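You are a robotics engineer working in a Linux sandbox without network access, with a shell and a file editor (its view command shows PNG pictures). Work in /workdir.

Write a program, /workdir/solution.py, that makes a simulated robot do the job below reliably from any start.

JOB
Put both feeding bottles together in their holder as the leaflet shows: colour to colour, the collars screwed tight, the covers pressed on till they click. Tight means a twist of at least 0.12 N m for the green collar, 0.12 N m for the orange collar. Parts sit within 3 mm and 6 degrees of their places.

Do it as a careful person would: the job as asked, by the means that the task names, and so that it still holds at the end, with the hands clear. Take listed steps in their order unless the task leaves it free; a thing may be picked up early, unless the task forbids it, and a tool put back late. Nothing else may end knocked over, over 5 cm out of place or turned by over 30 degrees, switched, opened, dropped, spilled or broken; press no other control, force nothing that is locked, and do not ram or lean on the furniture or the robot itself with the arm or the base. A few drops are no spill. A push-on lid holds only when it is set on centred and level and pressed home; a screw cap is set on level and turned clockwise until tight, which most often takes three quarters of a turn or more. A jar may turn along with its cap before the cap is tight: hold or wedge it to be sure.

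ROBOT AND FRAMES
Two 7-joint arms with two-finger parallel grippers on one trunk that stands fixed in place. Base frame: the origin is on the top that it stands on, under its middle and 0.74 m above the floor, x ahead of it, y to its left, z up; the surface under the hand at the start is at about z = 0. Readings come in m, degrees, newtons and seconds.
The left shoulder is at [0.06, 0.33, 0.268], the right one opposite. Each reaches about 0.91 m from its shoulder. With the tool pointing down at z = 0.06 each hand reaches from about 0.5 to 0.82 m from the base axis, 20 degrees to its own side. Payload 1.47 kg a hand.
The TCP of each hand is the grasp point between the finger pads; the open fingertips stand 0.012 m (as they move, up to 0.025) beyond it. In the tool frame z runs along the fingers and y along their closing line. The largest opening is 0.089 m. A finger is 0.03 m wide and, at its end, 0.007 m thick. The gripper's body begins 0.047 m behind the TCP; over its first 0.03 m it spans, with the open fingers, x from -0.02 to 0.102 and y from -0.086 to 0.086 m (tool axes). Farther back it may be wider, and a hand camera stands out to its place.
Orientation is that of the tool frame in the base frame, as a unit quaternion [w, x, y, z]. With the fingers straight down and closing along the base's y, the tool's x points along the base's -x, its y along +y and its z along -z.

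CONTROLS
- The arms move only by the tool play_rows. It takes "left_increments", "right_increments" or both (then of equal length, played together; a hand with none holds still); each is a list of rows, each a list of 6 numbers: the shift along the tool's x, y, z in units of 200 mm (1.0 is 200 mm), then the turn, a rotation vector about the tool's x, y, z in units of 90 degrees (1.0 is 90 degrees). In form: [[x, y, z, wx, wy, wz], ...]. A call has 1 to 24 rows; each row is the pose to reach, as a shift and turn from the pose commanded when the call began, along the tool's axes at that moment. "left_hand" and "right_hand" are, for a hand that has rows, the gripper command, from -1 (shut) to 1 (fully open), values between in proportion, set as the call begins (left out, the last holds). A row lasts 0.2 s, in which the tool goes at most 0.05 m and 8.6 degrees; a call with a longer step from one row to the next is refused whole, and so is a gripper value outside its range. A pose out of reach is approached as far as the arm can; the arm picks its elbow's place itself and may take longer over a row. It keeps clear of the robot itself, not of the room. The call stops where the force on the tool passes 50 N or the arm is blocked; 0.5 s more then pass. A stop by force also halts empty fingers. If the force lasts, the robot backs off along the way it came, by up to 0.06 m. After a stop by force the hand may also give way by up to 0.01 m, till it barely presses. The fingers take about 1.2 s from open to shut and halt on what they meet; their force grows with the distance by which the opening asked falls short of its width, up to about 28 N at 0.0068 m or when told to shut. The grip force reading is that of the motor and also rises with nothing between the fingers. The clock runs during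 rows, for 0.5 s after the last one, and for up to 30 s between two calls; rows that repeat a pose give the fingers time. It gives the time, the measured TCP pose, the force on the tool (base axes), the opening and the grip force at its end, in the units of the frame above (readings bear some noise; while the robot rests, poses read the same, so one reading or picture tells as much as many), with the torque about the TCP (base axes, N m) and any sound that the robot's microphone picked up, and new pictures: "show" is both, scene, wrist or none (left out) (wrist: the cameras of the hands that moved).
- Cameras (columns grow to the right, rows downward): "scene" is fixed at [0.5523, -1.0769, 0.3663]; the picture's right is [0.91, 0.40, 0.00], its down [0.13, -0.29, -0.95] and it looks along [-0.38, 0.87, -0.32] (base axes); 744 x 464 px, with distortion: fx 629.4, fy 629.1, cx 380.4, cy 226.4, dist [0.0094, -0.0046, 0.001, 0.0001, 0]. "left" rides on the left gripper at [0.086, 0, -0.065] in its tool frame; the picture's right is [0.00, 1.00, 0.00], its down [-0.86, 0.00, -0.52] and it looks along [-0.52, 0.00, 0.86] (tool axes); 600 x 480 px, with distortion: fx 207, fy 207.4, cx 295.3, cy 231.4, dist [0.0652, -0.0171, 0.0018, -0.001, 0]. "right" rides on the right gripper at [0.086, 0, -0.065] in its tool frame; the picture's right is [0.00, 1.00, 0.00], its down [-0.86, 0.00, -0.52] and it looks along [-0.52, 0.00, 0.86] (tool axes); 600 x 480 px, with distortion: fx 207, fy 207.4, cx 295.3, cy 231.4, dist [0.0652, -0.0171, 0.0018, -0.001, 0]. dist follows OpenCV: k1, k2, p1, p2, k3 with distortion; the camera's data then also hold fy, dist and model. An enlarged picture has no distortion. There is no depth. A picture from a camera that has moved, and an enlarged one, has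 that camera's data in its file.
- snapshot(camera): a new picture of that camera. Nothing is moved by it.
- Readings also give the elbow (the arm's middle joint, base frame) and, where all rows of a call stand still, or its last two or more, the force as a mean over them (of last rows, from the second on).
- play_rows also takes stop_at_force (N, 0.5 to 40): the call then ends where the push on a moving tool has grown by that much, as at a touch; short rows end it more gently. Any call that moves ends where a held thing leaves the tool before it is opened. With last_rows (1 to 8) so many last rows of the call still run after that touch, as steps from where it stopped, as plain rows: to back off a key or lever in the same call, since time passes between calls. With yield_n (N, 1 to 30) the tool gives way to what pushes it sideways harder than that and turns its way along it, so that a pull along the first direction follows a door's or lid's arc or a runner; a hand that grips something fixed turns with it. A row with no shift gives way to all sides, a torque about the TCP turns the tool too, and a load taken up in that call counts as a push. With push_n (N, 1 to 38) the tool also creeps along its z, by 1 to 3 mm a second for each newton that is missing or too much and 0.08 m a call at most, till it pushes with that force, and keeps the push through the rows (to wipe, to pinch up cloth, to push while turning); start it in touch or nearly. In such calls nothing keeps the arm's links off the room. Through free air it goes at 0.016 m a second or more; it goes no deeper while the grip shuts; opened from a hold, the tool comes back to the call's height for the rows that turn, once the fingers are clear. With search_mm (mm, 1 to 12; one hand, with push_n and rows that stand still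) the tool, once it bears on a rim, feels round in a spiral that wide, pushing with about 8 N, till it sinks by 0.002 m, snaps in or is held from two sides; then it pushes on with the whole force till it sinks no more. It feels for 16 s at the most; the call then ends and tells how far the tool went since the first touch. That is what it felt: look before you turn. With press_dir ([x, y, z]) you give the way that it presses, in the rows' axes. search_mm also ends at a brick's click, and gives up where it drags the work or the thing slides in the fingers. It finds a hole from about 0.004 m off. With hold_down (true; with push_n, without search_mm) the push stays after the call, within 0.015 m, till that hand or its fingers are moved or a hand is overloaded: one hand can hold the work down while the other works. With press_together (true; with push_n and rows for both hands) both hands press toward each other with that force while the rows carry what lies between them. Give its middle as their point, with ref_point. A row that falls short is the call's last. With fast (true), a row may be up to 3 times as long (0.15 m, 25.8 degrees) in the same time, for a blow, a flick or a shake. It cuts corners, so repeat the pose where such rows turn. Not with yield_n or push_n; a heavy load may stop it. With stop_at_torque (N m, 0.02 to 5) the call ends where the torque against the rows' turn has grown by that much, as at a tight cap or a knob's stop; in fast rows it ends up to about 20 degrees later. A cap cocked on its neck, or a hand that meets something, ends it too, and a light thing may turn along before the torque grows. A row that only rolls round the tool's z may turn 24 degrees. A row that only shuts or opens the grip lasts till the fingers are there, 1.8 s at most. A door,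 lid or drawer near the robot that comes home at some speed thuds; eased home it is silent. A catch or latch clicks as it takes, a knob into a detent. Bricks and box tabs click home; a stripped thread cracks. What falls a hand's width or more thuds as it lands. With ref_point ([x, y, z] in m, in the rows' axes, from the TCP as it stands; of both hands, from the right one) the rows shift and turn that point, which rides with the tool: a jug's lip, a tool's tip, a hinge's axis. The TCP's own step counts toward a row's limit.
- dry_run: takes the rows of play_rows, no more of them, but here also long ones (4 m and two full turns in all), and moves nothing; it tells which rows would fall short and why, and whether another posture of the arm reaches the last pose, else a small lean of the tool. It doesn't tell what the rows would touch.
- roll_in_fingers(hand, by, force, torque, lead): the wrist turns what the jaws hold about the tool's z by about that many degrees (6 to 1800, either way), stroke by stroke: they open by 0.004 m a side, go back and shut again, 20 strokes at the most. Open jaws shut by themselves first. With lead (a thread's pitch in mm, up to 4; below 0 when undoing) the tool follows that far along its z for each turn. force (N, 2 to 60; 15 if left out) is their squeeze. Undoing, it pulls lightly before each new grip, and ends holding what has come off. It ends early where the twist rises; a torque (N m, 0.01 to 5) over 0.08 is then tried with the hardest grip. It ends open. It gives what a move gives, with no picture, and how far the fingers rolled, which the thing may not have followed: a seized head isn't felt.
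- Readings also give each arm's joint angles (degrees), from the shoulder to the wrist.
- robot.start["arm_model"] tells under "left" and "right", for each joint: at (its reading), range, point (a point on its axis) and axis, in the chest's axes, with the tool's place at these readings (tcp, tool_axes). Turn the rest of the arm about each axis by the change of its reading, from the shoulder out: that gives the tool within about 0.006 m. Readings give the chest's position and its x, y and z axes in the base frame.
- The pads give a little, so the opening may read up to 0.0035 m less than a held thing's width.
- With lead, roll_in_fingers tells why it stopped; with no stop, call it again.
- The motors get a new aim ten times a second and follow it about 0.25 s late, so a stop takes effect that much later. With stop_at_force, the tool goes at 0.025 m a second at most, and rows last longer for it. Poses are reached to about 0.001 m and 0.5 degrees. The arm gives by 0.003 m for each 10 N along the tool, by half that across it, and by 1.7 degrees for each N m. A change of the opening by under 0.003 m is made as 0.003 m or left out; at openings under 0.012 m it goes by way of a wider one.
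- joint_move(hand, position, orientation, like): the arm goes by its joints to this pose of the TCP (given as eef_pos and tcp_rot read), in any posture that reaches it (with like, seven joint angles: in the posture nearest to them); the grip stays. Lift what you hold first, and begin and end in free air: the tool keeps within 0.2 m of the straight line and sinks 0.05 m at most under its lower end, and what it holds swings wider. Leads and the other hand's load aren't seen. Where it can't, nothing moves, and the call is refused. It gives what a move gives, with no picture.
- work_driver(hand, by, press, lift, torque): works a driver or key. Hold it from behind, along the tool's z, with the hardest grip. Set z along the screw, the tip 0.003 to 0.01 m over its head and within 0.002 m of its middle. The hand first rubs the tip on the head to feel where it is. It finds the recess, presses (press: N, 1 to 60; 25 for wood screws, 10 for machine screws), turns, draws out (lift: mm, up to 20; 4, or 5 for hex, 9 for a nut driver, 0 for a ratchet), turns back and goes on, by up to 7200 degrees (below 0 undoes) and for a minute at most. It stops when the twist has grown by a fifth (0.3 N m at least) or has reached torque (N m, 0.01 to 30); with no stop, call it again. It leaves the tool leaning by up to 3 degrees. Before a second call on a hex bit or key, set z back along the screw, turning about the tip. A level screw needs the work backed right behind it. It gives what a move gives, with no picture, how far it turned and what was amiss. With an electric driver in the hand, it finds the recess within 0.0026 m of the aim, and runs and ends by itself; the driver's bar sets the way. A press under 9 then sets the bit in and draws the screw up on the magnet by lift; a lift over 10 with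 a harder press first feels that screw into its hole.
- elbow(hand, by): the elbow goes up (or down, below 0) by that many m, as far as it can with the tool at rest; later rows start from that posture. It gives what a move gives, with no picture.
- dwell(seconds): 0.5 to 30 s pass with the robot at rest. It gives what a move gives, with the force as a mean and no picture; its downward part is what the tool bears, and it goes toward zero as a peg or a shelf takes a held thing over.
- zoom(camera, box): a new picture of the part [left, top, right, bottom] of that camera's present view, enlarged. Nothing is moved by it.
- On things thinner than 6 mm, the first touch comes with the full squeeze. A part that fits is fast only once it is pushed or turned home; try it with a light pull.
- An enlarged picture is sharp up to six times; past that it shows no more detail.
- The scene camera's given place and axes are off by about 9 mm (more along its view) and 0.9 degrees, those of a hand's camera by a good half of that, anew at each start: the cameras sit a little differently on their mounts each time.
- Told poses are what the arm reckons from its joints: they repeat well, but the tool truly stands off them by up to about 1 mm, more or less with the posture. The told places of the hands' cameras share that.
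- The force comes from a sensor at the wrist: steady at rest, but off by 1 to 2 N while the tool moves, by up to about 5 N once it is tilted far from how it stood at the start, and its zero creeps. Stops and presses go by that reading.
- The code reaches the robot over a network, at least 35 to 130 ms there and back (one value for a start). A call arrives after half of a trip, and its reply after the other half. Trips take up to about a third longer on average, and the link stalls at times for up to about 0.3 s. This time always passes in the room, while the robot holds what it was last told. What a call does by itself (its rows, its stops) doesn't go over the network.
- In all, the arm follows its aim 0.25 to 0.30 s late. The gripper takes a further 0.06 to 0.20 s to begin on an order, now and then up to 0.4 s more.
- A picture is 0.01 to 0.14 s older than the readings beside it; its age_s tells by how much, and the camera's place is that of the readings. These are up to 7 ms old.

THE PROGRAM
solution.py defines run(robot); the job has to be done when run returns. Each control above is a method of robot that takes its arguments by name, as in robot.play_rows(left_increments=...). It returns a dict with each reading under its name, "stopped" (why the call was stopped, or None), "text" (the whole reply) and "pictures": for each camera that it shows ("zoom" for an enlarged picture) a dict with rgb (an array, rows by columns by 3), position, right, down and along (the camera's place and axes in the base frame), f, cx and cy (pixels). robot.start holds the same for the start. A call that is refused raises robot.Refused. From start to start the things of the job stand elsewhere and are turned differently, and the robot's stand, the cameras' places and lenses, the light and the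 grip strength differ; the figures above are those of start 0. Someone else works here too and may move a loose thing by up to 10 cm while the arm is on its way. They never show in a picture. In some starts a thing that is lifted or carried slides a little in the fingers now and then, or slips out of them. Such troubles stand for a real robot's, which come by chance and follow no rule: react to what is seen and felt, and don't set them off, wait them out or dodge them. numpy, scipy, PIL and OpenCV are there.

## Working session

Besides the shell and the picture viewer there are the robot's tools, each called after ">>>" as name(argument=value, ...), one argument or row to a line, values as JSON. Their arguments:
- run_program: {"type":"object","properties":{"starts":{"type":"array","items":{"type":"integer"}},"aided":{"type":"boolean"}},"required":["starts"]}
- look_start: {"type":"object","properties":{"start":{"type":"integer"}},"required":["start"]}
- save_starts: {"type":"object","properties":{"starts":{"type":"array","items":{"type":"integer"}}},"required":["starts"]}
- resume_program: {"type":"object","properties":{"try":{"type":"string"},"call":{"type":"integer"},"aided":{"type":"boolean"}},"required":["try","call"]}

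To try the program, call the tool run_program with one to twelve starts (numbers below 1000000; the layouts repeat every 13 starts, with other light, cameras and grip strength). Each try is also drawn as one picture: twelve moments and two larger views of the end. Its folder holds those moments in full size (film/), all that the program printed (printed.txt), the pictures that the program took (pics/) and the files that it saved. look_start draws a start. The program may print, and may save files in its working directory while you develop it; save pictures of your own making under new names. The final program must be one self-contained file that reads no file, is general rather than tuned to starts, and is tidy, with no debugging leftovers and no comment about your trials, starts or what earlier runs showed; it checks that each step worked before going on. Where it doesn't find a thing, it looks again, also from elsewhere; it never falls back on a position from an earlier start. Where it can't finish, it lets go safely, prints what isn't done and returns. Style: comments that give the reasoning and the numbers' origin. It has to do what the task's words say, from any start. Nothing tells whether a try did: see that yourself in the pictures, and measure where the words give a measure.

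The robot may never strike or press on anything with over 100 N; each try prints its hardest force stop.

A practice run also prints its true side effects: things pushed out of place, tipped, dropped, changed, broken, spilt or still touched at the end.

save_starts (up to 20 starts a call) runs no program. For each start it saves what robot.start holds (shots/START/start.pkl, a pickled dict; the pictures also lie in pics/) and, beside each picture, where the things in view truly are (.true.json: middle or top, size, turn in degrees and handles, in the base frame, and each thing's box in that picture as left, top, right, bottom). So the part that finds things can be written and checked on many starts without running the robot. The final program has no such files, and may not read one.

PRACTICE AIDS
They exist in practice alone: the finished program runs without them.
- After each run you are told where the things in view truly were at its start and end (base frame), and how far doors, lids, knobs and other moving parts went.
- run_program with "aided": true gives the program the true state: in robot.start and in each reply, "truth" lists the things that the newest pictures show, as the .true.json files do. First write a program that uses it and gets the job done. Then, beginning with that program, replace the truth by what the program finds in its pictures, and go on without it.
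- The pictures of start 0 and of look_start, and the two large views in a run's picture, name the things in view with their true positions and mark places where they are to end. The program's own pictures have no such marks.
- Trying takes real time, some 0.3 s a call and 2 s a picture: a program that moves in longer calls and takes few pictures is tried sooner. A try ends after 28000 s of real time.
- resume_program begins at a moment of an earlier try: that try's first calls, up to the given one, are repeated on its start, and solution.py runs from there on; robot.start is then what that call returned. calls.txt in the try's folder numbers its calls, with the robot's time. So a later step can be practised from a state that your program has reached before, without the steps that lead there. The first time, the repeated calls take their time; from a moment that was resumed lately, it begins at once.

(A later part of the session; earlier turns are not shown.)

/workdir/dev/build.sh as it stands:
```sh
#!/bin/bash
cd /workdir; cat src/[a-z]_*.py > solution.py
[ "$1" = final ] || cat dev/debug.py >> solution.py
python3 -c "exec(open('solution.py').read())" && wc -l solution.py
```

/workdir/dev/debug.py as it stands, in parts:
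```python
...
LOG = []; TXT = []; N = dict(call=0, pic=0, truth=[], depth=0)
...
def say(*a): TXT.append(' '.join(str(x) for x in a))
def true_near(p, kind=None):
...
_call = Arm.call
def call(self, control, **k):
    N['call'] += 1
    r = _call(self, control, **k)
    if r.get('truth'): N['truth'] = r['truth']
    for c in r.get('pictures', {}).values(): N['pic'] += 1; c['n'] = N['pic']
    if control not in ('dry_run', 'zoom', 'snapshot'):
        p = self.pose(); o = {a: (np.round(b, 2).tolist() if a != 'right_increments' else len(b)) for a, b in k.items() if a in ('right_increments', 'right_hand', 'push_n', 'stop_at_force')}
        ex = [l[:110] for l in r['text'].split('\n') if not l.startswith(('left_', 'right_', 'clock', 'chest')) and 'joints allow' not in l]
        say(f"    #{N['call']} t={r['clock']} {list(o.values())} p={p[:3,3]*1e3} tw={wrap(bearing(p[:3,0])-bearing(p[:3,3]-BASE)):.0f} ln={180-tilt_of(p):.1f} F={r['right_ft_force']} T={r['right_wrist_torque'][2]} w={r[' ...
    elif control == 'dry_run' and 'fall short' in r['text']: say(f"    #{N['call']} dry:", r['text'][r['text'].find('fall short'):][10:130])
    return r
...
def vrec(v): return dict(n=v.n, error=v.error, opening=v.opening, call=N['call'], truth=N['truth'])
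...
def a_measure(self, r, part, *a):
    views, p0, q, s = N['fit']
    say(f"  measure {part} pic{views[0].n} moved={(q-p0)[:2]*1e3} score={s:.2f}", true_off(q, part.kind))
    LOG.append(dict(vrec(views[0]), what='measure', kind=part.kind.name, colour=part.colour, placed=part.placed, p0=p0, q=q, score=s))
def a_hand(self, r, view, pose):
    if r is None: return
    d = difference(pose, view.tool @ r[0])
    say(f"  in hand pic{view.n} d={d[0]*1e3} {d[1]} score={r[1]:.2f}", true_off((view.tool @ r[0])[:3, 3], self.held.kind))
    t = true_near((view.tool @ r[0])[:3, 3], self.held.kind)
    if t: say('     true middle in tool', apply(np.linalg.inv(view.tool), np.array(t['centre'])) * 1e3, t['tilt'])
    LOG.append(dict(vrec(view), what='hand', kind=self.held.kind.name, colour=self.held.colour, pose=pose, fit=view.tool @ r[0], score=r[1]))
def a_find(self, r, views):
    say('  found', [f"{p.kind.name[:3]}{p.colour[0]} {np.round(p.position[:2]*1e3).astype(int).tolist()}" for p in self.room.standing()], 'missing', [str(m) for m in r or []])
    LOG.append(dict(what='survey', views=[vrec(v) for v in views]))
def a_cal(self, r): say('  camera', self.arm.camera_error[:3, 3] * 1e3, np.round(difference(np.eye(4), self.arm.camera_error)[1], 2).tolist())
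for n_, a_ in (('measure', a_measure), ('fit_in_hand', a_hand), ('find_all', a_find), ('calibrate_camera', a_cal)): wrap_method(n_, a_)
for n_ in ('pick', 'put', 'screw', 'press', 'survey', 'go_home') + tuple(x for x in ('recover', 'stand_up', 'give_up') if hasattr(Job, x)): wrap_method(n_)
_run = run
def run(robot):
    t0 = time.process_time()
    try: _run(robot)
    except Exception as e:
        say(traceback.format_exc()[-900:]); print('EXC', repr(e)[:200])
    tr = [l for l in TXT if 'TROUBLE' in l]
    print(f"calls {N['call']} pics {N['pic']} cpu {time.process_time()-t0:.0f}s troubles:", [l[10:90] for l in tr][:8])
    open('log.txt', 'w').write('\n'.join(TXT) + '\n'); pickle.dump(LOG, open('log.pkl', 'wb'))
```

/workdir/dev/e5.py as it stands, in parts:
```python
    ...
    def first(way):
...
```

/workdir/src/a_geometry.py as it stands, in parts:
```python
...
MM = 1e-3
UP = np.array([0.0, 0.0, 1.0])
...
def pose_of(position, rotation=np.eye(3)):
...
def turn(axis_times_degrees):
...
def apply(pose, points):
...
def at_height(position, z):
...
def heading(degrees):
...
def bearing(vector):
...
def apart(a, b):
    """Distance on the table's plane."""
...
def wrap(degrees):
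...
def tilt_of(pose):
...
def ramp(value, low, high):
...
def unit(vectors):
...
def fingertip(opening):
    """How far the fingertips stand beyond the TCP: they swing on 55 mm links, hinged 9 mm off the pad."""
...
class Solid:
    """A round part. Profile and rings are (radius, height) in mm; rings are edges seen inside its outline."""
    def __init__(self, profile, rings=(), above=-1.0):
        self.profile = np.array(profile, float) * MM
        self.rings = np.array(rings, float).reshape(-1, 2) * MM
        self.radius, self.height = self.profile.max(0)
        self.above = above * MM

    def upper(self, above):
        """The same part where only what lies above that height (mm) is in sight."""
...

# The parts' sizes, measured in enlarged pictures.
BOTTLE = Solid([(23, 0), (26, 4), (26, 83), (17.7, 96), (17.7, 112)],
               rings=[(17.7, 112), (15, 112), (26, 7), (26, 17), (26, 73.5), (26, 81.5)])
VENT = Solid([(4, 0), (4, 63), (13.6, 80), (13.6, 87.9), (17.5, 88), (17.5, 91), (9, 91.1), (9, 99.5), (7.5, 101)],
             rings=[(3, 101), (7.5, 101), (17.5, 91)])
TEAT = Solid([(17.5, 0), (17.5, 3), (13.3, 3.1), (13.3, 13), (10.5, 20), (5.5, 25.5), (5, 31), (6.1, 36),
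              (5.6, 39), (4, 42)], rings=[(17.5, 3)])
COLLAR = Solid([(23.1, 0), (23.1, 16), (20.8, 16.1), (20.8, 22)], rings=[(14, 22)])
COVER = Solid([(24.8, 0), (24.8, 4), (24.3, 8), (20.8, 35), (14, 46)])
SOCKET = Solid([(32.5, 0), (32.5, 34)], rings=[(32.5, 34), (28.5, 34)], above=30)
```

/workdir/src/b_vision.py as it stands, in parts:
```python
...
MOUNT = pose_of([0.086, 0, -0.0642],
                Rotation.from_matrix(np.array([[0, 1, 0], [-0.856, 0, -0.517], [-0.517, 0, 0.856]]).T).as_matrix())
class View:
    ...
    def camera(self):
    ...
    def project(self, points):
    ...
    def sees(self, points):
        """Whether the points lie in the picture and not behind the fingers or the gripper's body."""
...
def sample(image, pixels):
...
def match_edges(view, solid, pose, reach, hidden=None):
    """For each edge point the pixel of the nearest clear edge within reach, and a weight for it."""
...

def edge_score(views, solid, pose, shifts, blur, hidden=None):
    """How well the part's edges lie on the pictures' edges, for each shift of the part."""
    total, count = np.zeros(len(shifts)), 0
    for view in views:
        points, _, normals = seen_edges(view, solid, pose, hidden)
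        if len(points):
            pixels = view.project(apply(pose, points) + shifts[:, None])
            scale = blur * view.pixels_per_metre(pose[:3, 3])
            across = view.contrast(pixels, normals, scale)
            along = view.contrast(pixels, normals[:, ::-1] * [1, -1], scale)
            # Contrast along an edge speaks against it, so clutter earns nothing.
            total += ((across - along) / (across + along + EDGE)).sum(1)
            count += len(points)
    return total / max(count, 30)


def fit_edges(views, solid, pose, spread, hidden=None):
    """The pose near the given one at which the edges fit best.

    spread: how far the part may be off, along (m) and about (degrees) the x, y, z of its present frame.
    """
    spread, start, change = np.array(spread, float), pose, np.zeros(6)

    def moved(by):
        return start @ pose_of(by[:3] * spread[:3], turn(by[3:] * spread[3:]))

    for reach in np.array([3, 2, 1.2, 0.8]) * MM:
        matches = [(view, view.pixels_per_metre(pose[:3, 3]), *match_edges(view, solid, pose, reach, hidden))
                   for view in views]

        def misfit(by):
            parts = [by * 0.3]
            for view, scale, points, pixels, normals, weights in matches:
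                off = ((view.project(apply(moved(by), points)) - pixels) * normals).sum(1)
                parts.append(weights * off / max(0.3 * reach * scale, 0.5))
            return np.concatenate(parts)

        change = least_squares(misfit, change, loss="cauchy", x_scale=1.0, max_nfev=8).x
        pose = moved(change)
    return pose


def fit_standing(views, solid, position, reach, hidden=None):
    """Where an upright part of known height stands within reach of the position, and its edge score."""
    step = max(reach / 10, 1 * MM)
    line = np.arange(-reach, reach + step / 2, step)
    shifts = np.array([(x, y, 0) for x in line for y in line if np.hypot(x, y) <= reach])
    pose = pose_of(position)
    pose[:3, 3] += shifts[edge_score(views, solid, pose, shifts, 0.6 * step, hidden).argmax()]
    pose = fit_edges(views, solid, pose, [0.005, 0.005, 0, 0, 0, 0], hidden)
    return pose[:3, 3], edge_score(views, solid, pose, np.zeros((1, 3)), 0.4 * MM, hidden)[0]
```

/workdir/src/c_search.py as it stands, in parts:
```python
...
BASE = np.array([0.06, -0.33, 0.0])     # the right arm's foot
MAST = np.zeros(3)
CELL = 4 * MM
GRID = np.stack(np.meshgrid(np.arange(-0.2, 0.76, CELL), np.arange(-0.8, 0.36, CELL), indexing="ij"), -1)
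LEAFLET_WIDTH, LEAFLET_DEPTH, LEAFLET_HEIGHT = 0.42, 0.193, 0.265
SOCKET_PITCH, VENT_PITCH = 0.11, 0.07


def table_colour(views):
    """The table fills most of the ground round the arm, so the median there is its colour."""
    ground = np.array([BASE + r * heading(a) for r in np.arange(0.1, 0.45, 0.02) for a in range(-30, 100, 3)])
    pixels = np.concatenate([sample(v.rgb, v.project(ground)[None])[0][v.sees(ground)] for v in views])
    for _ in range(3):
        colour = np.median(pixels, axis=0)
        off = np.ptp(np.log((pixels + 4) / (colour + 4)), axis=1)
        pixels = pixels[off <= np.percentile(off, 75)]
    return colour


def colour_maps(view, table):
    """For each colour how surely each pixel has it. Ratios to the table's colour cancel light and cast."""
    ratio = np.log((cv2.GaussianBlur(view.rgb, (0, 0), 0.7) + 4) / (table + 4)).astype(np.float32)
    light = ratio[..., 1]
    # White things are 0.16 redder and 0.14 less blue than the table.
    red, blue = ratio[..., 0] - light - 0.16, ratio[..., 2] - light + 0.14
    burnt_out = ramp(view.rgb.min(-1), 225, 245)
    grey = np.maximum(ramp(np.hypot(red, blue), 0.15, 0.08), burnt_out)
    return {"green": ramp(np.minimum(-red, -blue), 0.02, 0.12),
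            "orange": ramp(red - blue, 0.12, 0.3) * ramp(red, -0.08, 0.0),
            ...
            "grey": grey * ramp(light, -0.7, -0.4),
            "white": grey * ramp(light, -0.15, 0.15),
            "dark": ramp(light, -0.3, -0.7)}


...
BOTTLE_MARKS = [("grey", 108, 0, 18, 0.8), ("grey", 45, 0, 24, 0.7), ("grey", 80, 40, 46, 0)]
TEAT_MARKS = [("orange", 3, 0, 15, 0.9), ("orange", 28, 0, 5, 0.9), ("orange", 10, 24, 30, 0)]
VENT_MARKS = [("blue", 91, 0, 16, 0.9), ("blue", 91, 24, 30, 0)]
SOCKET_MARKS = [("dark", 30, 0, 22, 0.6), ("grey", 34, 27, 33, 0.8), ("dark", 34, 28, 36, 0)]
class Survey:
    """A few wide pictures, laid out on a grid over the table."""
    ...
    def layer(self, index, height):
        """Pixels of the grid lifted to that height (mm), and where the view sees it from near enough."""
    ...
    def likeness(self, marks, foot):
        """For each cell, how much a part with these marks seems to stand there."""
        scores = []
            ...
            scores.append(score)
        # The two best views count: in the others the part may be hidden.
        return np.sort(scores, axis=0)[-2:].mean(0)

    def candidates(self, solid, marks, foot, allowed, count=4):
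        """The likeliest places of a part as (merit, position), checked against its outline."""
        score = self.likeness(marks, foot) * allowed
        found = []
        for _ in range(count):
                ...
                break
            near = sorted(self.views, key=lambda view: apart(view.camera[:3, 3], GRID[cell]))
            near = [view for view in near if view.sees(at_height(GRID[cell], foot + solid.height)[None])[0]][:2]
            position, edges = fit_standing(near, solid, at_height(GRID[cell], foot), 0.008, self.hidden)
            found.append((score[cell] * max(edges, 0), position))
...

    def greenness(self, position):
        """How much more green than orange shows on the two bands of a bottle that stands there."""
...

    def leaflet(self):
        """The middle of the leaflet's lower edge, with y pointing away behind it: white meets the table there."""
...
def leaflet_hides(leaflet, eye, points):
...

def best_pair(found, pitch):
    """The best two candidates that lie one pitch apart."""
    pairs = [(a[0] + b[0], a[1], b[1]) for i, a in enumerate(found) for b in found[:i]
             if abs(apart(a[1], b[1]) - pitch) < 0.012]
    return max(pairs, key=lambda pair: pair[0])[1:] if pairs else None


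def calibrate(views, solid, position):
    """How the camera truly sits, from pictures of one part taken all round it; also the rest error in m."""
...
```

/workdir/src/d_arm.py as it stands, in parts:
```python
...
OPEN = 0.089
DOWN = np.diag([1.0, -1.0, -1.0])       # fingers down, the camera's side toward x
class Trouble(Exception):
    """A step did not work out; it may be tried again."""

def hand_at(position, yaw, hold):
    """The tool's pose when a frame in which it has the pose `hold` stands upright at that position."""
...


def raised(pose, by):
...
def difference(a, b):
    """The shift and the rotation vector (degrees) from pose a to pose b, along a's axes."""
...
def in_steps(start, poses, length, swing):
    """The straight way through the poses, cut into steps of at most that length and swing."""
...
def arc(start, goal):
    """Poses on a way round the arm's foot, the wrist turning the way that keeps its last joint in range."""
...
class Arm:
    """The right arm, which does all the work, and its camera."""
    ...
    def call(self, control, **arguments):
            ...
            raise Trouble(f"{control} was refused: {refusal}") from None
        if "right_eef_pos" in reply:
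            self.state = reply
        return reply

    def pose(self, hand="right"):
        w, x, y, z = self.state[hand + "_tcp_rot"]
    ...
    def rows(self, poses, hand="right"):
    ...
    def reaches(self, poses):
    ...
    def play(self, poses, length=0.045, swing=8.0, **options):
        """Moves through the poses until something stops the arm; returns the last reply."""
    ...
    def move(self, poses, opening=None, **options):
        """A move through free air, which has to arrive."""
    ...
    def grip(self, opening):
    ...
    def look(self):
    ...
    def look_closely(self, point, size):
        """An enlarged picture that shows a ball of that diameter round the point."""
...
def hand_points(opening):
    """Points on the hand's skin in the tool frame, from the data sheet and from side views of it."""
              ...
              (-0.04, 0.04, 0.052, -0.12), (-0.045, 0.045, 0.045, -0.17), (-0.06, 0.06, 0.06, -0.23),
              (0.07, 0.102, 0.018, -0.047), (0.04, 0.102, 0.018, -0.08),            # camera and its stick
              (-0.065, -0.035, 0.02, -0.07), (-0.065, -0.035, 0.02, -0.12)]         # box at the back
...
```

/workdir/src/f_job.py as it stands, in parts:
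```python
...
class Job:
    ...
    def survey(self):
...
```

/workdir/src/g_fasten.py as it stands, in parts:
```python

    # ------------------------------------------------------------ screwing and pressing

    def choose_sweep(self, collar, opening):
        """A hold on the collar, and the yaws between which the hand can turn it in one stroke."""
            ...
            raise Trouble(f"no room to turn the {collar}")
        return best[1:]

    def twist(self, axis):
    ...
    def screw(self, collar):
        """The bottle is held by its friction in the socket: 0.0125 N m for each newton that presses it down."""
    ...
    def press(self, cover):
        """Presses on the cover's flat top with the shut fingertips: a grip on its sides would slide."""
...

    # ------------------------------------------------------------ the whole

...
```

```bash
cd /workdir; python3 - <<'E'
def sub(f,*pairs):
    s=open(f).read()
    for a,b in zip(pairs[::2],pairs[1::2]):
        assert a in s,(f,a); s=s.replace(a,b)
    open(f,'w').write(s)
s=open('src/a_geometry.py').read()
s=s[:s.index("# The parts' sizes")]+'''# The parts' sizes, measured in enlarged pictures.
BOTTLE = Solid([(23, 0), (26.1, 3.8), (26.1, 82.2), (18, 96.2), (18, 112.2)],
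               rings=[(18, 112.2), (15.3, 112.2), (26.2, 7.9), (26.2, 17.4), (26.2, 74.2), (26.2, 81.9)])
VENT = Solid([(4, 0), (4, 62), (13.7, 80), (13.7, 87.9), (17.5, 88), (17.5, 91.1), (9, 91.2), (9, 99.5), (7.5, 101.1)],
             rings=[(2.9, 101.1), (7.5, 101.1), (17.5, 91.1)])
TEAT = Solid([(17.5, 0), (17.5, 2.6), (13.3, 2.7), (13.3, 13.3), (10.9, 19.5), (5.4, 25.4), (5, 31), (6.2, 36.1),
              (3.7, 41.1)], rings=[(17.5, 2.6)])
COLLAR = Solid([(23.1, 0), (23.1, 16), (20.8, 16.1), (20.8, 22)], rings=[(14, 22), (19.5, 0)])
COVER = Solid([(24.8, 0), (24.8, 4), (24.3, 8), (20.8, 35), (14, 46)])
SOCKET = Solid([(32.6, 0), (32.6, 34.2)], rings=[(32.6, 34.2), (28.8, 34.2)], above=30)
'''
open('src/a_geometry.py','w').write(s)
sub('src/a_geometry.py','''        self.above = above * MM
''','''        self.above = above * MM
        self.skin = np.array([r * heading(a) + z * UP for r, z in self.profile for a in range(0, 360, 30)])
''')
sub('src/b_vision.py',
'def edge_score(views, solid, pose, shifts, blur, hidden=None):','def edge_score(views, solid, pose, shifts=np.zeros((1, 3)), blur=0.4 * MM, hidden=None, most=1000):',
'''        if len(points):
            pixels = view''','''        points, normals = (values[::len(points) // most + 1] for values in (points, normals))
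        if len(points):
            pixels = view''',
'def fit_edges(views, solid, pose, spread, hidden=None):','def fit_edges(views, solid, pose, spread, hidden=None, reaches=(3, 2, 1.2, 0.8)):',
'np.array([3, 2, 1.2, 0.8]) * MM','np.array(reaches) * MM',
'edge_score(views, solid, pose, np.zeros((1, 3)), 0.4 * MM, hidden)[0]','edge_score(views, solid, pose, hidden=hidden)[0]')
open('src/b_vision.py','a').write('''

def fit_any_pose(views, solid, anchors, point, hidden=None):
    """The pose and edge score of a part that may lie any way, with one of the anchors on its axis near the point."""
    line = np.arange(-0.015, 0.0151, 0.003)
    shifts = np.array([(x, y, z) for x in line for y in line for z in line if np.linalg.norm((x, y, z)) < 0.0165])
    tries = []
    for tilt in range(0, 181, 15):
        for side in np.linspace(0, 360, max(round(24 * np.sin(np.radians(tilt))), 1), endpoint=False):
            for anchor in anchors:
                pose = pose_of(point, turn(side * UP) @ turn([0, tilt, 0])) @ pose_of(-anchor * UP)
                # Nothing reaches into the table.
                possible = shifts[shifts[:, 2] + apply(pose, solid.skin)[:, 2].min() > -0.006]
                if len(possible):
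                    scores = edge_score(views, solid, pose, possible, 2 * MM, hidden, most=50)
                    tries.append((scores.max(), tilt, pose_of(possible[scores.argmax()]) @ pose))
    tries.sort(key=lambda item: -item[0])
    # Standing, lying and upside down can look much alike, so the best of each kind gets a closer fit.
    starts = [item for low, high in ((0, 1), (1, 50), (50, 130), (130, 181))
              for item in [item for item in tries if low <= item[1] < high][:6 if low == 50 else 2]]
    poses = [fit_edges(views, solid, pose, [0.01, 0.01, 0.01, 15, 15, 0], hidden, (6, 4, 3, 2, 1.2, 0.8))
             for _, _, pose in starts]
    scores = [edge_score(views, solid, pose, hidden=hidden)[0] for pose in poses]
    return (poses[np.argmax(scores)], max(scores)) if poses else (None, 0)


class Outline:
    """The edges of a gripped part just as one picture shows them, squashed or not; stands in for its Solid."""

    def __init__(self, view, solid, pose):
        points, pixels, normals, weights = match_edges(view, solid, pose, 2 * MM)
        picture_axes = (pose[:3, :3].T @ view.camera[:3, :2]).T
        depth = apply(np.linalg.inv(view.camera) @ pose, points)[:, 2:]
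        points = points + (pixels - view.project(apply(pose, points))) * depth / view.focal @ picture_axes
        self.points = points[weights > 0.7]
        self.directions = (normals[:, ::-1] * [-1, 1] @ picture_axes)[weights > 0.7]

    def edges(self, eye):
        return self.points, self.directions
''')
sub('src/c_search.py',
'''            "dark": ramp(light, -0.3, -0.7)}''','''            "dark": ramp(light, -0.3, -0.7),
            "table": ramp(np.hypot(red + 0.16, blue - 0.14), 0.14, 0.09) * ramp(light, -0.9, -0.6)}''',
'''        # The two best views count: in the others the part may be hidden.
        return np.sort(scores, axis=0)[-2:].mean(0)
''','''        # The two best views count: in the others the part may be hidden.
        return np.sort(scores, axis=0)[-2:].mean(0)

    def nearest_views(self, point):
        near = sorted(self.views, key=lambda view: apart(view.camera[:3, 3], point))
        return [view for view in near if view.sees(point[None])[0]][:2]
''',
'''            near = sorted(self.views, key=lambda view: apart(view.camera[:3, 3], GRID[cell]))
            near = [view for view in near if view.sees(at_height(GRID[cell], foot + solid.height)[None])[0]][:2]
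''','''            near = self.nearest_views(at_height(GRID[cell], foot + solid.height))
''',
'''    def greenness(self''','''    def patches(self, colour, radius, known, count=4):
        """Points in space where two views agree on a patch of the colour that none of the known outlines explain."""
        maps = []
        for view, colours in zip(self.views, self.colours):
            maps.append(colours[colour].copy())
            for points in known:
                hull = cv2.convexHull(view.project(points).clip(-2000, 2000).astype(np.int32))
                cv2.fillConvexPoly(maps[-1], hull, 0)
                cv2.polylines(maps[-1], [hull], True, 0, 3)
        heights, scores = range(10, 170, 10), []
        for height in heights:
            shares = [cv2.GaussianBlur(sample(colour_map, pixels) * seen, (0, 0), radius / CELL / 2) for
                      colour_map, (pixels, seen) in zip(maps, (self.layer(i, height) for i in range(len(maps))))]
            # Low places come first: that is where things come to rest.
            scores.append(np.sqrt(np.sort(shares, axis=0)[-2:].prod(0)) * (1 - height / 600))
        scores, found = np.array(scores) * near_the_arm(), []
        while len(found) < count and scores.max() > 0.08:
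            level, *cell = np.unravel_index(scores.argmax(), scores.shape)
            found.append(at_height(GRID[tuple(cell)], heights[level] * MM))
            scores *= np.linalg.norm(GRID - GRID[tuple(cell)], axis=-1) > 0.035
        return found

    def greenness(self''',
'''def best_pair(found, pitch):
    """The best two candidates that lie one pitch apart."""
    pairs = [(a[0] + b[0], a[1], b[1]) for i, a in enumerate(found) for b in found[:i]
             if abs(apart(a[1], b[1]) - pitch) < 0.012]
    return max(pairs, key=lambda pair: pair[0])[1:] if pairs else None


''','',
'''def table_colour(''','''def near_the_arm():
    """The cells within the arm's reach that the robot itself does not stand on."""
    from_base = np.linalg.norm(GRID - BASE[:2], axis=-1)
    return (from_base > 0.065) & (from_base < 0.7) & (np.linalg.norm(GRID - MAST[:2], axis=-1) > 0.06)


def table_colour(''',
"SOCKET_PITCH, VENT_PITCH = 0.11, 0.07","SOCKET_PITCH = 0.11")
sub('src/d_arm.py',
'''              (0.07, 0.102, 0.018, -0.047), (0.04, 0.102, 0.018, -0.08),            # camera and its stick''',
'''              (0.07, 0.09, 0.018, -0.047), (0.065, 0.102, 0.018, -0.058),           # camera and its stick
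              (0.04, 0.102, 0.018, -0.082),''',
'''        if "right_eef_pos" in reply:
            self.state = reply
''','''        if "right_eef_pos" in reply:
            self.state = reply
        if "left the tool" in (reply.get("stopped") or ""):
            raise Dropped("the part slipped out of the fingers")
''',
'''def hand_at(''','''class Dropped(Trouble):
    """The part is no longer in the hand."""


def hand_at(''')
open('src/d_arm.py','a').write('''

def wrist_points(pose):
    """The wrist's second housing: a 55 mm ball, 0.26 m behind the TCP and 76 mm off its axis toward the arm's foot."""
    along, middle = pose[:3, 2], apply(pose, -0.26 * UP)
    inward = unit(at_height(BASE - middle, 0))
    return middle + 0.076 * unit(inward - (inward @ along) * along) + 0.055 * np.r_[np.eye(3), -np.eye(3)]
''')
E
cat > src/e_room.py <<'E'


# ---------------------------------------------------------------- the things and the room they take

class Kind:
    """What all parts of one kind share. Lengths are given in mm; heights on the part count from its foot."""

    def __init__(self, name, solid, marks, colour=None, anchors=(), lying=90, topples=0, **lengths):
        self.name, self.solid = name, solid
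        self.marks = marks                          # for a bottle's colour, how it looks from above
        self.colour = colour                        # its own colour, where that is not the bottle's
        self.anchors = np.array(anchors) * MM       # heights round which that colour gathers
        self.lying = lying                          # its tilt when it lies on its side
        self.topples = topples                      # a tilt from which it surely falls back on its foot
        self.foot = lengths.get("foot", 0) * MM     # height of its foot where it waits
        self.seat = lengths.get("seat", 0) * MM     # height of its foot once it is set on
        self.tips = lengths.get("tips", 0) * MM     # how far down the fingertips go on it
        self.width = lengths.get("width", 0) * MM   # the opening read when it is held there
        self.waist = lengths.get("waist", 0) * MM   # where it is taken when it does not stand
        self.gives = lengths.get("gives", 0) * MM   # a soft part is squeezed by only so much

    def hold(self, lean):
        """The tool's pose in the part's frame. When it leans, the fingertips' low corner keeps their height."""
        sine = np.sin(np.radians(lean))
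        tips = pose_of([-0.018 * sine, 0, self.tips + 0.015 * sine], turn([0, lean, 0]) @ DOWN)
        return tips @ pose_of([0, 0, -fingertip(self.width)])

    def side_hold(self, lean):
        """The same for a part taken across its waist, at any angle to its axis."""
        beyond = 0.012 if self.solid.radius > 0.025 else 0.007
        tips = pose_of(self.waist * UP, turn([0, lean, 0]) @ DOWN) @ pose_of(beyond * UP)
        return tips @ pose_of([0, 0, -fingertip(2 * self.solid.radius)])


# Seats add up from the socket's floor at 8 mm. `topples` is about half the angle at which a part balances.
SOCKETS = Kind("socket", SOCKET, lambda colour: SOCKET_MARKS)
BOTTLES = Kind("bottle", BOTTLE, lambda colour: BOTTLE_MARKS, anchors=(12, 78), topples=6,
               seat=8, tips=56, width=51.5, waist=60)
VENTS = Kind("vent tube", VENT, lambda colour: VENT_MARKS, "blue", anchors=(86,), lying=81,
             foot=8, seat=32, tips=78, width=34.5, waist=89.5)
TEATS = Kind("teat", TEAT, lambda colour: TEAT_MARKS, "orange", anchors=(12,), lying=109, topples=32,
             seat=123, tips=4.2, width=24, waist=2, gives=3.5)
COLLARS = Kind("collar", COLLAR, collar_marks, anchors=(11,), topples=36, seat=115, tips=3, width=45.5, waist=8)
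COVERS = Kind("cover", COVER, cover_marks, anchors=(21,), lying=97, topples=26,
              seat=128, tips=3, width=46, waist=7, gives=4)
STEPS = (BOTTLES, VENTS, TEATS, COLLARS, COVERS)
COLOURS = ("green", "orange")
RIM, COLLAR_TIGHT, COVER_HOME = 0.120, 0.110, 0.126
THREAD_PITCH, THREAD_TURNS = 0.003, 560


class Part:
    def __init__(self, kind, colour):
        self.kind, self.colour, self.solid = kind, colour, kind.solid
        self.pose = None                # None while its place is unknown or it is in the hand
        self.placed = kind is SOCKETS
        self.astray = False             # it may have fallen, so it need not be standing

    def __str__(self):
        if self.kind in (SOCKETS, VENTS, TEATS):
            return f"{self.kind.name} of the {self.colour} bottle"
        return f"{self.colour} {self.kind.name}"

    @property
    def position(self):
        return self.pose[:3, 3]

    @property
    def hue(self):
        return self.kind.colour or self.colour

    @property
    def visible_solid(self):
        """Socket and bottle hide the lower end of what stands in them."""
        covered = {BOTTLES: 30, VENTS: 87}
        return self.solid.upper(covered[self.kind]) if self.placed and self.kind in covered else self.solid

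    def posts(self):
        """Upright cylinders (x, y, radius, top) that together contain the part."""
        profile = self.solid.profile
        if tilt_of(self.pose) < 5:
            return [(*self.position[:2], r, self.position[2] + z) for r, z in profile[1:]]
        heights = np.linspace(0, self.solid.height, int(self.solid.height / 0.008))
        radii = np.interp(heights, profile[:, 1], profile[:, 0]) + 0.002
        return [(x, y, r, z + r) for (x, y, z), r in zip(apply(self.pose, heights[:, None] * UP), radii)]


class Room:
    """Where everything stands, as far as it is known."""

    def __init__(self):
        self.parts = {(kind, colour): Part(kind, colour) for kind in (SOCKETS, *STEPS) for colour in COLOURS}
        self.leaflet = None
        self.pegs = []          # of the drying stand

    def standing(self, but=()):
        return [part for part in self.parts.values() if part.pose is not None and part not in but]

    def stack(self, colour):
        """The socket of that colour's bottle and what is on it, from the bottom up."""
        return [part for part in self.parts.values() if part.colour == colour and part.placed]

    def move_stack(self, colour, position):
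        for part in self.stack(colour):
            part.pose = pose_of(at_height(position, 0 if part.pose is None else part.position[2]))

    def clearance(self, points, but=()):
        """How near the points come to any thing (a lower bound)."""
        posts = [post for part in self.standing(but) for post in part.posts()] + [(*BASE[:2], 0.05, 0.2)]
        posts += [(*peg[:2], radius, top) for peg in self.pegs for radius, top in ((0.008, 0.044), (0.036, 0.008))]
        sockets = [part.position for part in self.standing(but) if part.kind is SOCKETS]
        if len(sockets) == 2:
            posts += [(*place[:2], 0.046, 0.008) for place in np.linspace(*sockets, 5)]
        posts, points = np.array(posts), points.reshape(-1, 3)
        off = np.hypot(points[:, :1] - posts[:, 0], points[:, 1:2] - posts[:, 1]) - posts[:, 2]
        nearest = np.maximum(off, points[:, 2:] - posts[:, 3]).min()
        if self.leaflet is not None:
            # The leaflet's place is known to about 8 mm across its edge and 20 mm along it.
            x, y, z = apply(np.linalg.inv(self.leaflet), points).T
            before = (LEAFLET_DEPTH * z - LEAFLET_HEIGHT * y) / np.hypot(LEAFLET_DEPTH, LEAFLET_HEIGHT)
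            sides = [np.abs(x) - LEAFLET_WIDTH / 2 - 0.02, before - 0.006, y - LEAFLET_DEPTH - 0.02, z - LEAFLET_HEIGHT]
            nearest = min(nearest, np.max(sides, axis=0).min())
        return nearest

    def hides(self, eye, points, but=()):
        hidden = leaflet_hides(self.leaflet, eye, points)
        middle = points.mean(0) if len(points) else eye
        for part in self.standing(but):
            # Only a part near the line of sight is worth the test.
            if np.linalg.norm(np.cross(part.position - eye, unit(middle - eye))) < 0.09 + part.solid.height:
                to_part = np.linalg.inv(part.pose)
                hidden |= part.solid.hides(apply(to_part, eye), apply(to_part, points))
        return hidden
E
cat > src/f_look.py <<'E'


# ---------------------------------------------------------------- getting about and looking

HOVER = 0.15                            # TCP height at which the fingertips pass over a standing bottle
LEANS = (0, 5, 10, 15, 20, 26, 32)      # close to its own foot the arm reaches only with the hand leaning outward
# Where the camera looks the table over from: distance and direction from the arm's foot, and height.
LOOKOUTS = ((0.38, -25, 0.30), (0.30, 15, 0.30), (0.28, 55, 0.30), (0.22, 90, 0.24), (0.20, 130, 0.22))
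SEEN = 0.3                              # edge score that shows a part to be there: it earns about 0.6, clutter 0.15


def lookout(radius, side, z):
    return hand_at(BASE + radius * heading(side) + z * UP, side, pose_of(np.zeros(3), DOWN))


class Scout:
    """Takes the hand about without touching anything, and keeps track of where things are."""

    def __init__(self, robot):
        self.arm, self.room = Arm(robot), Room()
        self.survey = None      # the latest wide pictures
        self.held = None        # the part in the hand
        self.hold = None        # the tool's pose in that part's frame

    def swept(self, poses, opening, load=None):
        """Points of hand and wrist at these poses, and of a load given by its points in the tool frame."""
        points = hand_points(opening) if load is None else np.r_[hand_points(opening), load]
        return np.array([np.r_[apply(pose, points), wrist_points(pose)] for pose in poses])

    def route(self, goal):
        """The lowest way to the goal that passes well over everything, or None."""
        start = self.arm.pose()
        load = apply(np.linalg.inv(self.hold), self.held.solid.skin) if self.held else None
        for z in np.arange(max(min(start[2, 3], goal[2, 3]), HOVER), 0.5, 0.025):
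            up, over = raised(start, max(z - start[2, 3], 0)), raised(goal, max(z - goal[2, 3], 0))
            across = arc(up, over)
            points = self.swept([up] + in_steps(up, across, 0.015, 8), self.arm.opening, load)
            if self.room.clearance(points) > 0.015 and points[..., 2].min() > 0.02:
                return [up] * bool(z > start[2, 3]) + across + [goal] * bool(z > goal[2, 3])
        return None

    def travel(self, goal, opening=None):
        way = self.route(goal)
        if way is None:
            raise Trouble("no free way for the arm")
        if self.held:
            # A part is drawn out of where it stands gently, and is well clear before the way bends.
            way = in_steps(self.arm.pose(), way[:1], 0.025, 8) + way
        self.arm.move(way, opening, fast=self.held is None)

    def cost_of(self, pose, rise, opening, sight, but, margin=0.005):
        """How awkward it is to come straight down to this pose and see that point from it; None if too tight."""
        poses = [raised(pose, z) for z in np.linspace(0, rise, int(rise / 0.015) + 2)]
        twist = wrap(bearing(pose[:3, 0]) - bearing(pose[:3, 3] - BASE))
        points = self.swept(poses, opening)
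        if abs(twist) > 160 or points[..., 2].min() < 0.0015:
            return None
        free = self.room.clearance(points, but)
        if free < margin:
            return None
        ring = np.array([sight + 0.02 * heading(a) for a in range(0, 360, 45)])
        blind = np.mean([self.room.hides((p @ MOUNT)[:3, 3], ring, but) for p in (poses[0], poses[-1])])
        swing = abs(wrap(bearing(pose[:3, 0]) - bearing(self.arm.pose()[:3, 0])))
        return abs(twist) / 100 + swing / 400 + max(0.02 - free, 0) / 0.005 + 4 * blind

    def can_reach(self, pose, rise):
        way = self.route(raised(pose, rise))
        # A little more reach toward the arm's foot is asked for, to leave room for corrections.
        nearer = pose_of(0.005 * unit(at_height(BASE - pose[:3, 3], 0))) @ pose
        return way is not None and self.arm.reaches(way + [pose, nearer])

    def choose_yaw(self, position, hold, rise, opening, but, margin=0.005):
        """The best way to turn the hand for working straight down onto a place, or None."""
        side, options = bearing(position - BASE), []
        for yaw in side + np.arange(-150, 151, 15):
            cost = self.cost_of(hand_at(position, yaw, hold), rise, opening, position + 0.02 * UP, but, margin)
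            if cost is not None:
                options.append((cost, yaw))
        # Reach is best with the camera's side outward, so the least twisted of all is always among those tried.
        options = sorted(options)[:5] + sorted(sorted(options)[5:], key=lambda option: abs(option[1] - side))[:2]
        return next((yaw for _, yaw in options if self.can_reach(hand_at(position, yaw, hold), rise)), None)

    def go_home(self):
        """Up, and by the joints into the plain elbow-up posture from which everything is reached best."""
        pose = self.arm.pose()
        self.arm.play([raised(pose, max(0.34 - pose[2, 3], 0))])
        home = lookout(0.36, -25, 0.36)
        x, y, z, w = Rotation.from_matrix(home[:3, :3]).as_quat()
        self.arm.call("joint_move", hand="right", position=home[:3, 3].tolist(), orientation=[w, x, y, z],
                      like=[-25, -20, 0, 120, 0, 80, 0])

    def park_left_arm(self):
        """Up over the leaflet and off to its own side."""
        start = self.arm.pose("left")
        way = [raised(start, 0.42 - start[2, 3]), pose_of([0.33, 0.25, 0.42], start[:3, :3])]
        self.arm.call("play_rows", left_increments=self.arm.rows(in_steps(start, way, 0.048, 8)[:24], "left"))

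    # ------------------------------------------------------------ the whole table

    def look_round(self, aside=0):
        """Wide pictures from all the lookouts; `aside` shifts them, for a second opinion."""
        self.go_home()
        views = []
        for radius, side, z in LOOKOUTS:
            try:
                self.travel(lookout(radius + aside / 400, side - aside, z), None if self.held else OPEN)
            except Dropped:
                raise
            except Trouble:
                pass    # a picture from wherever the hand got to serves too
            views.append(self.arm.look())
        self.find_all(views)

    def find_all(self, views):
        """Confirms each thing where it was, and searches the table for those that are not there."""
        room, table = self.room, table_colour(views)
        room.leaflet = Survey(views, table).leaflet()
        self.survey = survey = Survey(views, table, lambda eye, points: leaflet_hides(room.leaflet, eye, points))
        allowed = near_the_arm()

        def claim(position, radius):
            allowed[np.linalg.norm(GRID - position[:2], axis=-1) < radius + 0.012] = False

        def search(part, foot):
            found = survey.candidates(part.visible_solid, part.kind.marks(part.colour), foot, allowed, 5)
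            return [item for item in found if item[0] > 0.08]

        def still_there(part):
            near = survey.nearest_views(part.position + part.solid.height * UP)
            hidden = self.hider(room.stack(part.colour) if part.placed else [part], False)
            return fit_standing(near, part.visible_solid, part.position, 0.004, hidden)[1] > SEEN

        # Once the bottles are in it, the holder is confirmed by them and found anew by what is on top of them.
        stacks = [room.stack(colour) for colour in COLOURS]
        if not all(stack[0].pose is not None and any(map(still_there, stack[:2])) for stack in stacks):
            found = [search(stack[-1], 0 if stack[-1].pose is None else stack[-1].position[2]) for stack in stacks]
            # Green is on the left for one who faces the leaflet.
            pairs = [(a[0] + b[0], a[1], b[1]) for a in found[0] for b in found[1]
                     if abs(apart(a[1], b[1]) - SOCKET_PITCH) < 0.012
                     and (len(stacks[0]) > 1 or (b[1] - a[1]) @ room.leaflet[:3, 0] > 0)]
            for colour, position in zip(COLOURS, max(pairs, key=lambda pair: pair[0])[1:] if pairs else ()):
                room.move_stack(colour, position)
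        for part in room.standing():
            if part.placed or still_there(part):
                claim(part.position, part.solid.radius)
            else:
                part.pose = None
        # The most telling looks come first, so that their places are not offered to the others.
        for kind in (COLLARS, VENTS, BOTTLES, COVERS, TEATS):
            sought = [part for part in (room.parts[kind, colour] for colour in COLOURS)
                      if part.pose is None and not (part.placed or part.astray or part is self.held)]
            for part in sought:
                for _, position in search(part, kind.foot)[:1]:
                    part.pose = pose_of(position)
                    claim(position, part.solid.radius)
            places = [part.position for part in sought if part.pose is not None]
            if len(places) == 2 and kind in (BOTTLES, VENTS, TEATS):
                # Bottles are told apart by their bands; of two like parts each goes to the socket on its side.
                greenness = survey.greenness if kind is BOTTLES else lambda place: -place @ room.leaflet[:3, 0]
                if greenness(places[0]) < greenness(places[1]):
                    sought[0].pose, sought[1].pose = sought[1].pose, sought[0].pose
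            if places and kind is VENTS:
                room.pegs = places if len(places) == 2 else room.pegs + places

    # ------------------------------------------------------------ single things

    def look_from(self, poses, point, size, but=()):
        """An enlarged picture of the point from the first of the poses that is free and has it in sight, or None."""
        ring = point + np.array([0.02 * heading(a) for a in range(0, 360, 45)])
        for pose in poses:
            column = self.swept([raised(pose, z) for z in (0, 0.03, 0.06, 0.09)], OPEN)
            if self.room.clearance(column, but) > 0.02 and self.room.hides((pose @ MOUNT)[:3, 3], ring, but).mean() < 0.3:
                way = self.route(pose)
                if way is not None and self.arm.reaches(way):
                    self.arm.move(way, OPEN, fast=True)
                    return self.arm.look_closely(point, size)
        return None

    def calibrate_camera(self, collar):
        """Looks at a collar from all round and from near and far: only the camera's true place explains it all."""
        side, views = bearing(collar.position - BASE), []
        for twist, offset in ((110, (-0.05, 0.06, 0.22)), (110, (0, 0, 0.08)), (0, (-0.04, -0.06, 0.15)),
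                              (0, (0, 0, 0.07)), (-110, (0, 0, 0.08)), (-110, (0.02, 0.03, 0.22))):
            poses = [raised(hand_at(collar.position, side + twist + more, pose_of(offset, DOWN)), higher)
                     for higher in (0, 0.07) for more in (0, 25, -25, 45, -45)]
            views.append(self.look_from(poses, collar.position + 0.011 * UP, 0.1, [collar]))
        views = [view for view in views if view is not None]
        error, rest = calibrate(views, COLLAR, collar.position) if len(views) >= 4 else (None, np.inf)
        if rest > 0.6 * MM:
            raise Trouble("the camera could not be calibrated")
        self.arm.camera_error = error
        for view in self.survey.views:
            view.error = error
        for part in self.room.standing():
            part.pose = None
        self.find_all(self.survey.views)

    def hider(self, but, with_load=True):
        """A test for what the things in the room and the part in the hand hide from the camera."""
        def hidden(eye, points):
            result = self.room.hides(eye, points, but)
            if self.held and with_load:
                to_part = self.hold @ np.linalg.inv(self.arm.pose())
                result |= self.held.solid.hides(apply(to_part, eye), apply(to_part, points))
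            return result
        return hidden

    def measure(self, part, reach=0.012):
        """Looks closely at an upright part and corrects its place. Returns by how much."""
        solid = part.visible_solid
        low = max(solid.above, 0)
        view = self.arm.look_closely(part.position + (low + solid.height) / 2 * UP,
                                     max(2 * solid.radius, solid.height - low) + 2 * reach + 0.015)
        but = self.room.stack(part.colour) if part.placed else [part]
        position, score = fit_standing([view], solid, part.position, reach, self.hider(but))
        if score < SEEN:
            raise Trouble(f"the {part} is not where it was")
        moved = apart(position, part.position)
        if part.placed:
            self.room.move_stack(part.colour, position)
        else:
            part.pose = pose_of(position)
        return moved

    def inspect(self, part, point):
        """Finds how a part lies near that point, from two sides. Returns whether it is there."""
        side = bearing(point - BASE)
        # The camera needs no place right over the part, and the arm is cramped near its foot.
        over = BASE + max(apart(point, BASE), 0.2) * heading(side) + max(point[2] + 0.16, 0.2) * UP
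        views = []
        for twists in ((70, 110, 40, 150, 20), (-70, -110, -40, -150, -20), (0,)):
            poses = [hand_at(over, side + twist, pose_of(higher * UP, DOWN)) for higher in (0, 0.08) for twist in twists]
            view = self.look_from(poses, point, 1.5 * part.solid.height + 0.06) if len(views) < 2 else None
            views += [view] * (view is not None)
        pose, score = fit_any_pose(views, part.solid, part.kind.anchors, point, self.hider([part]))
        if score < SEEN:
            return False
        if tilt_of(pose) < 5:
            # Upright: on the table unless it is clearly higher.
            middle = apply(pose, part.solid.height / 2 * UP) - part.solid.height / 2 * UP
            pose = pose_of(middle if middle[2] > 0.004 else at_height(middle, 0))
        part.pose = pose
        return True

    def search_for(self, part):
        """Finds a part that may lie anywhere and any way round, by its colour in the latest wide pictures."""
        known = [apply(other.pose, other.solid.skin) for other in self.room.standing([part])
                 if other.hue == part.hue and other.kind is not SOCKETS]
        if not any(self.inspect(part, point) for point in self.survey.patches(part.hue, 0.016, known)):
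            raise Trouble(f"the {part} is nowhere to be seen")
E
rm src/f_job.py; python3 - <<'E'
s=open('/workdir/src/c_search.py').read()
s=s.replace("        return best\n","        return best[1]\n")
open('/workdir/src/c_search.py','w').write(s)
E
cat > src/g_handle.py <<'E'


# ---------------------------------------------------------------- picking and placing

def tipped(tilt):
    return pose_of(np.zeros(3), turn([0, tilt, 0]))


class Handler(Scout):
    """Picks parts up, sets them down and sets them in their places."""

    def __init__(self, robot):
        super().__init__(robot)
        self.outline = None     # of the held part, as it looked when it was gripped
        self.exact = False      # whether the hold is known well enough to set the part in its place

    def seat_of(self, part):
        """Where the part is to go, and how far over that it waits for a look at what is below."""
        below = [other for other in self.room.stack(part.colour) if other is not part]
        top = max(other.position[2] + other.solid.height for other in below)
        # The camera has to see past the part in the hand.
        gap = {BOTTLES: 0.065, TEATS: 0.045}.get(part.kind, 0.03)
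        return at_height(below[-1].position, part.kind.seat), top + gap - part.kind.seat

    def seat_hold(self, part, hold):
        """The hold at which the part is let go: fingers round a vent's flange must stop over the bottle's rim."""
        lowest = part.kind.seat + apply(hold, hand_points(part.kind.width)[:12])[:, 2].min()
        return raised(hold, max(RIM + 0.002 - lowest, 0)) if part.kind is VENTS else hold

    def seat_yaw(self, part, hold):
        seat, wait = self.seat_of(part)
        but = self.room.stack(part.colour)[1:] + [part]
        return self.choose_yaw(seat, self.seat_hold(part, hold), wait, part.kind.width + 0.016, but)

    def lower(self, pose, guarded, force, pushes=1):
        """Down to the pose, the last stretch slowly and ending at a touch. Returns how far it stayed above.

        A part that grazes a chamfer nudges what is below into line, so it may be given more than one push.
        """
        start = self.arm.pose()
        height = start[2, 3] - pose[2, 3]
        if height > guarded + 0.005:
            self.arm.move([raised(pose, height - 0.005), raised(pose, guarded)], length=0.03)
        for _ in range(pushes):
            stopped = self.arm.play([pose], length=0.005, stop_at_force=force)["stopped"]
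            if stopped and "force" not in stopped:
                raise Trouble(stopped)
            short = self.arm.pose()[2, 3] - pose[2, 3]
            if short < 0.003 or not stopped or self.arm.state["right_ft_force"][2] > 2 * force:
                break
        return short

    def look_in_hand(self):
        solid = self.held.solid
        middle = apply(self.arm.pose() @ np.linalg.inv(self.hold), solid.height / 2 * UP)
        return self.arm.look_closely(middle, max(2 * solid.radius, solid.height) + 0.035)

    def close_on(self, part, width):
        """Grips the part where it is known to be."""
        kind = part.kind
        self.arm.grip(max(width, 0.0265) - kind.gives if kind.gives else 0)
        if not width - 0.007 < self.arm.opening < width + 0.008:
            raise Trouble(f"the fingers missed the {part}")
        self.held, part.pose = part, None

    def pick_standing(self, part):
        kind = part.kind
        opening = 2 * part.solid.radius + 0.02
        # The part keeps its lean in the fingers, so the lean has to suit both ends of the way.
        choice = None
        for margin, lean in ((m, lean) for m in (0.005, 0.001) for lean in LEANS):
            hold = kind.hold(lean)
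            rise = max(HOVER - part.position[2] - hold[2, 3], part.solid.height - kind.tips + 0.03)
            yaw = self.choose_yaw(part.position, hold, rise, opening - 0.01 * (margin < 0.005), [part], margin)
            if yaw is not None:
                self.exact = self.seat_yaw(part, hold) is not None
                if self.exact or choice is None:
                    choice = hold, rise, yaw, opening - 0.01 * (margin < 0.005)
                if self.exact:
                    break
        if choice is None:
            raise Trouble(f"no way to take the {part}")
        hold, rise, yaw, opening = choice
        self.travel(raised(hand_at(part.position, yaw, hold), rise), opening)
        self.measure(part)
        if self.lower(hand_at(part.position, yaw, hold), part.solid.height - kind.tips + 0.01, 6) > 0.002:
            raise Trouble(f"the fingers met something at the {part}")
        self.measure(part, 0.008)
        # Closing centres the part between the pads; along them it stays where it was seen.
        standing = hand_at(part.position, yaw, np.eye(4))
        self.close_on(part, 2 * part.solid.radius if kind is not TEATS else 0.0265)
        self.hold = hold
        view = self.look_in_hand()
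        self.hold = np.linalg.inv(standing) @ view.tool
        self.hold[1, 3] = 0
        self.outline = Outline(view, part.solid, view.tool @ np.linalg.inv(self.hold))

    def check_hold(self):
        """Sees whether the part has slid or swung in the fingers since it was gripped, and takes that in."""
        view, kind = self.look_in_hand(), self.held.kind
        pose = view.tool @ np.linalg.inv(self.hold)
        slides = np.arange(-0.002, 0.016, 0.00025)
        scores = edge_score([view], self.outline, pose, -slides[:, None] * UP)
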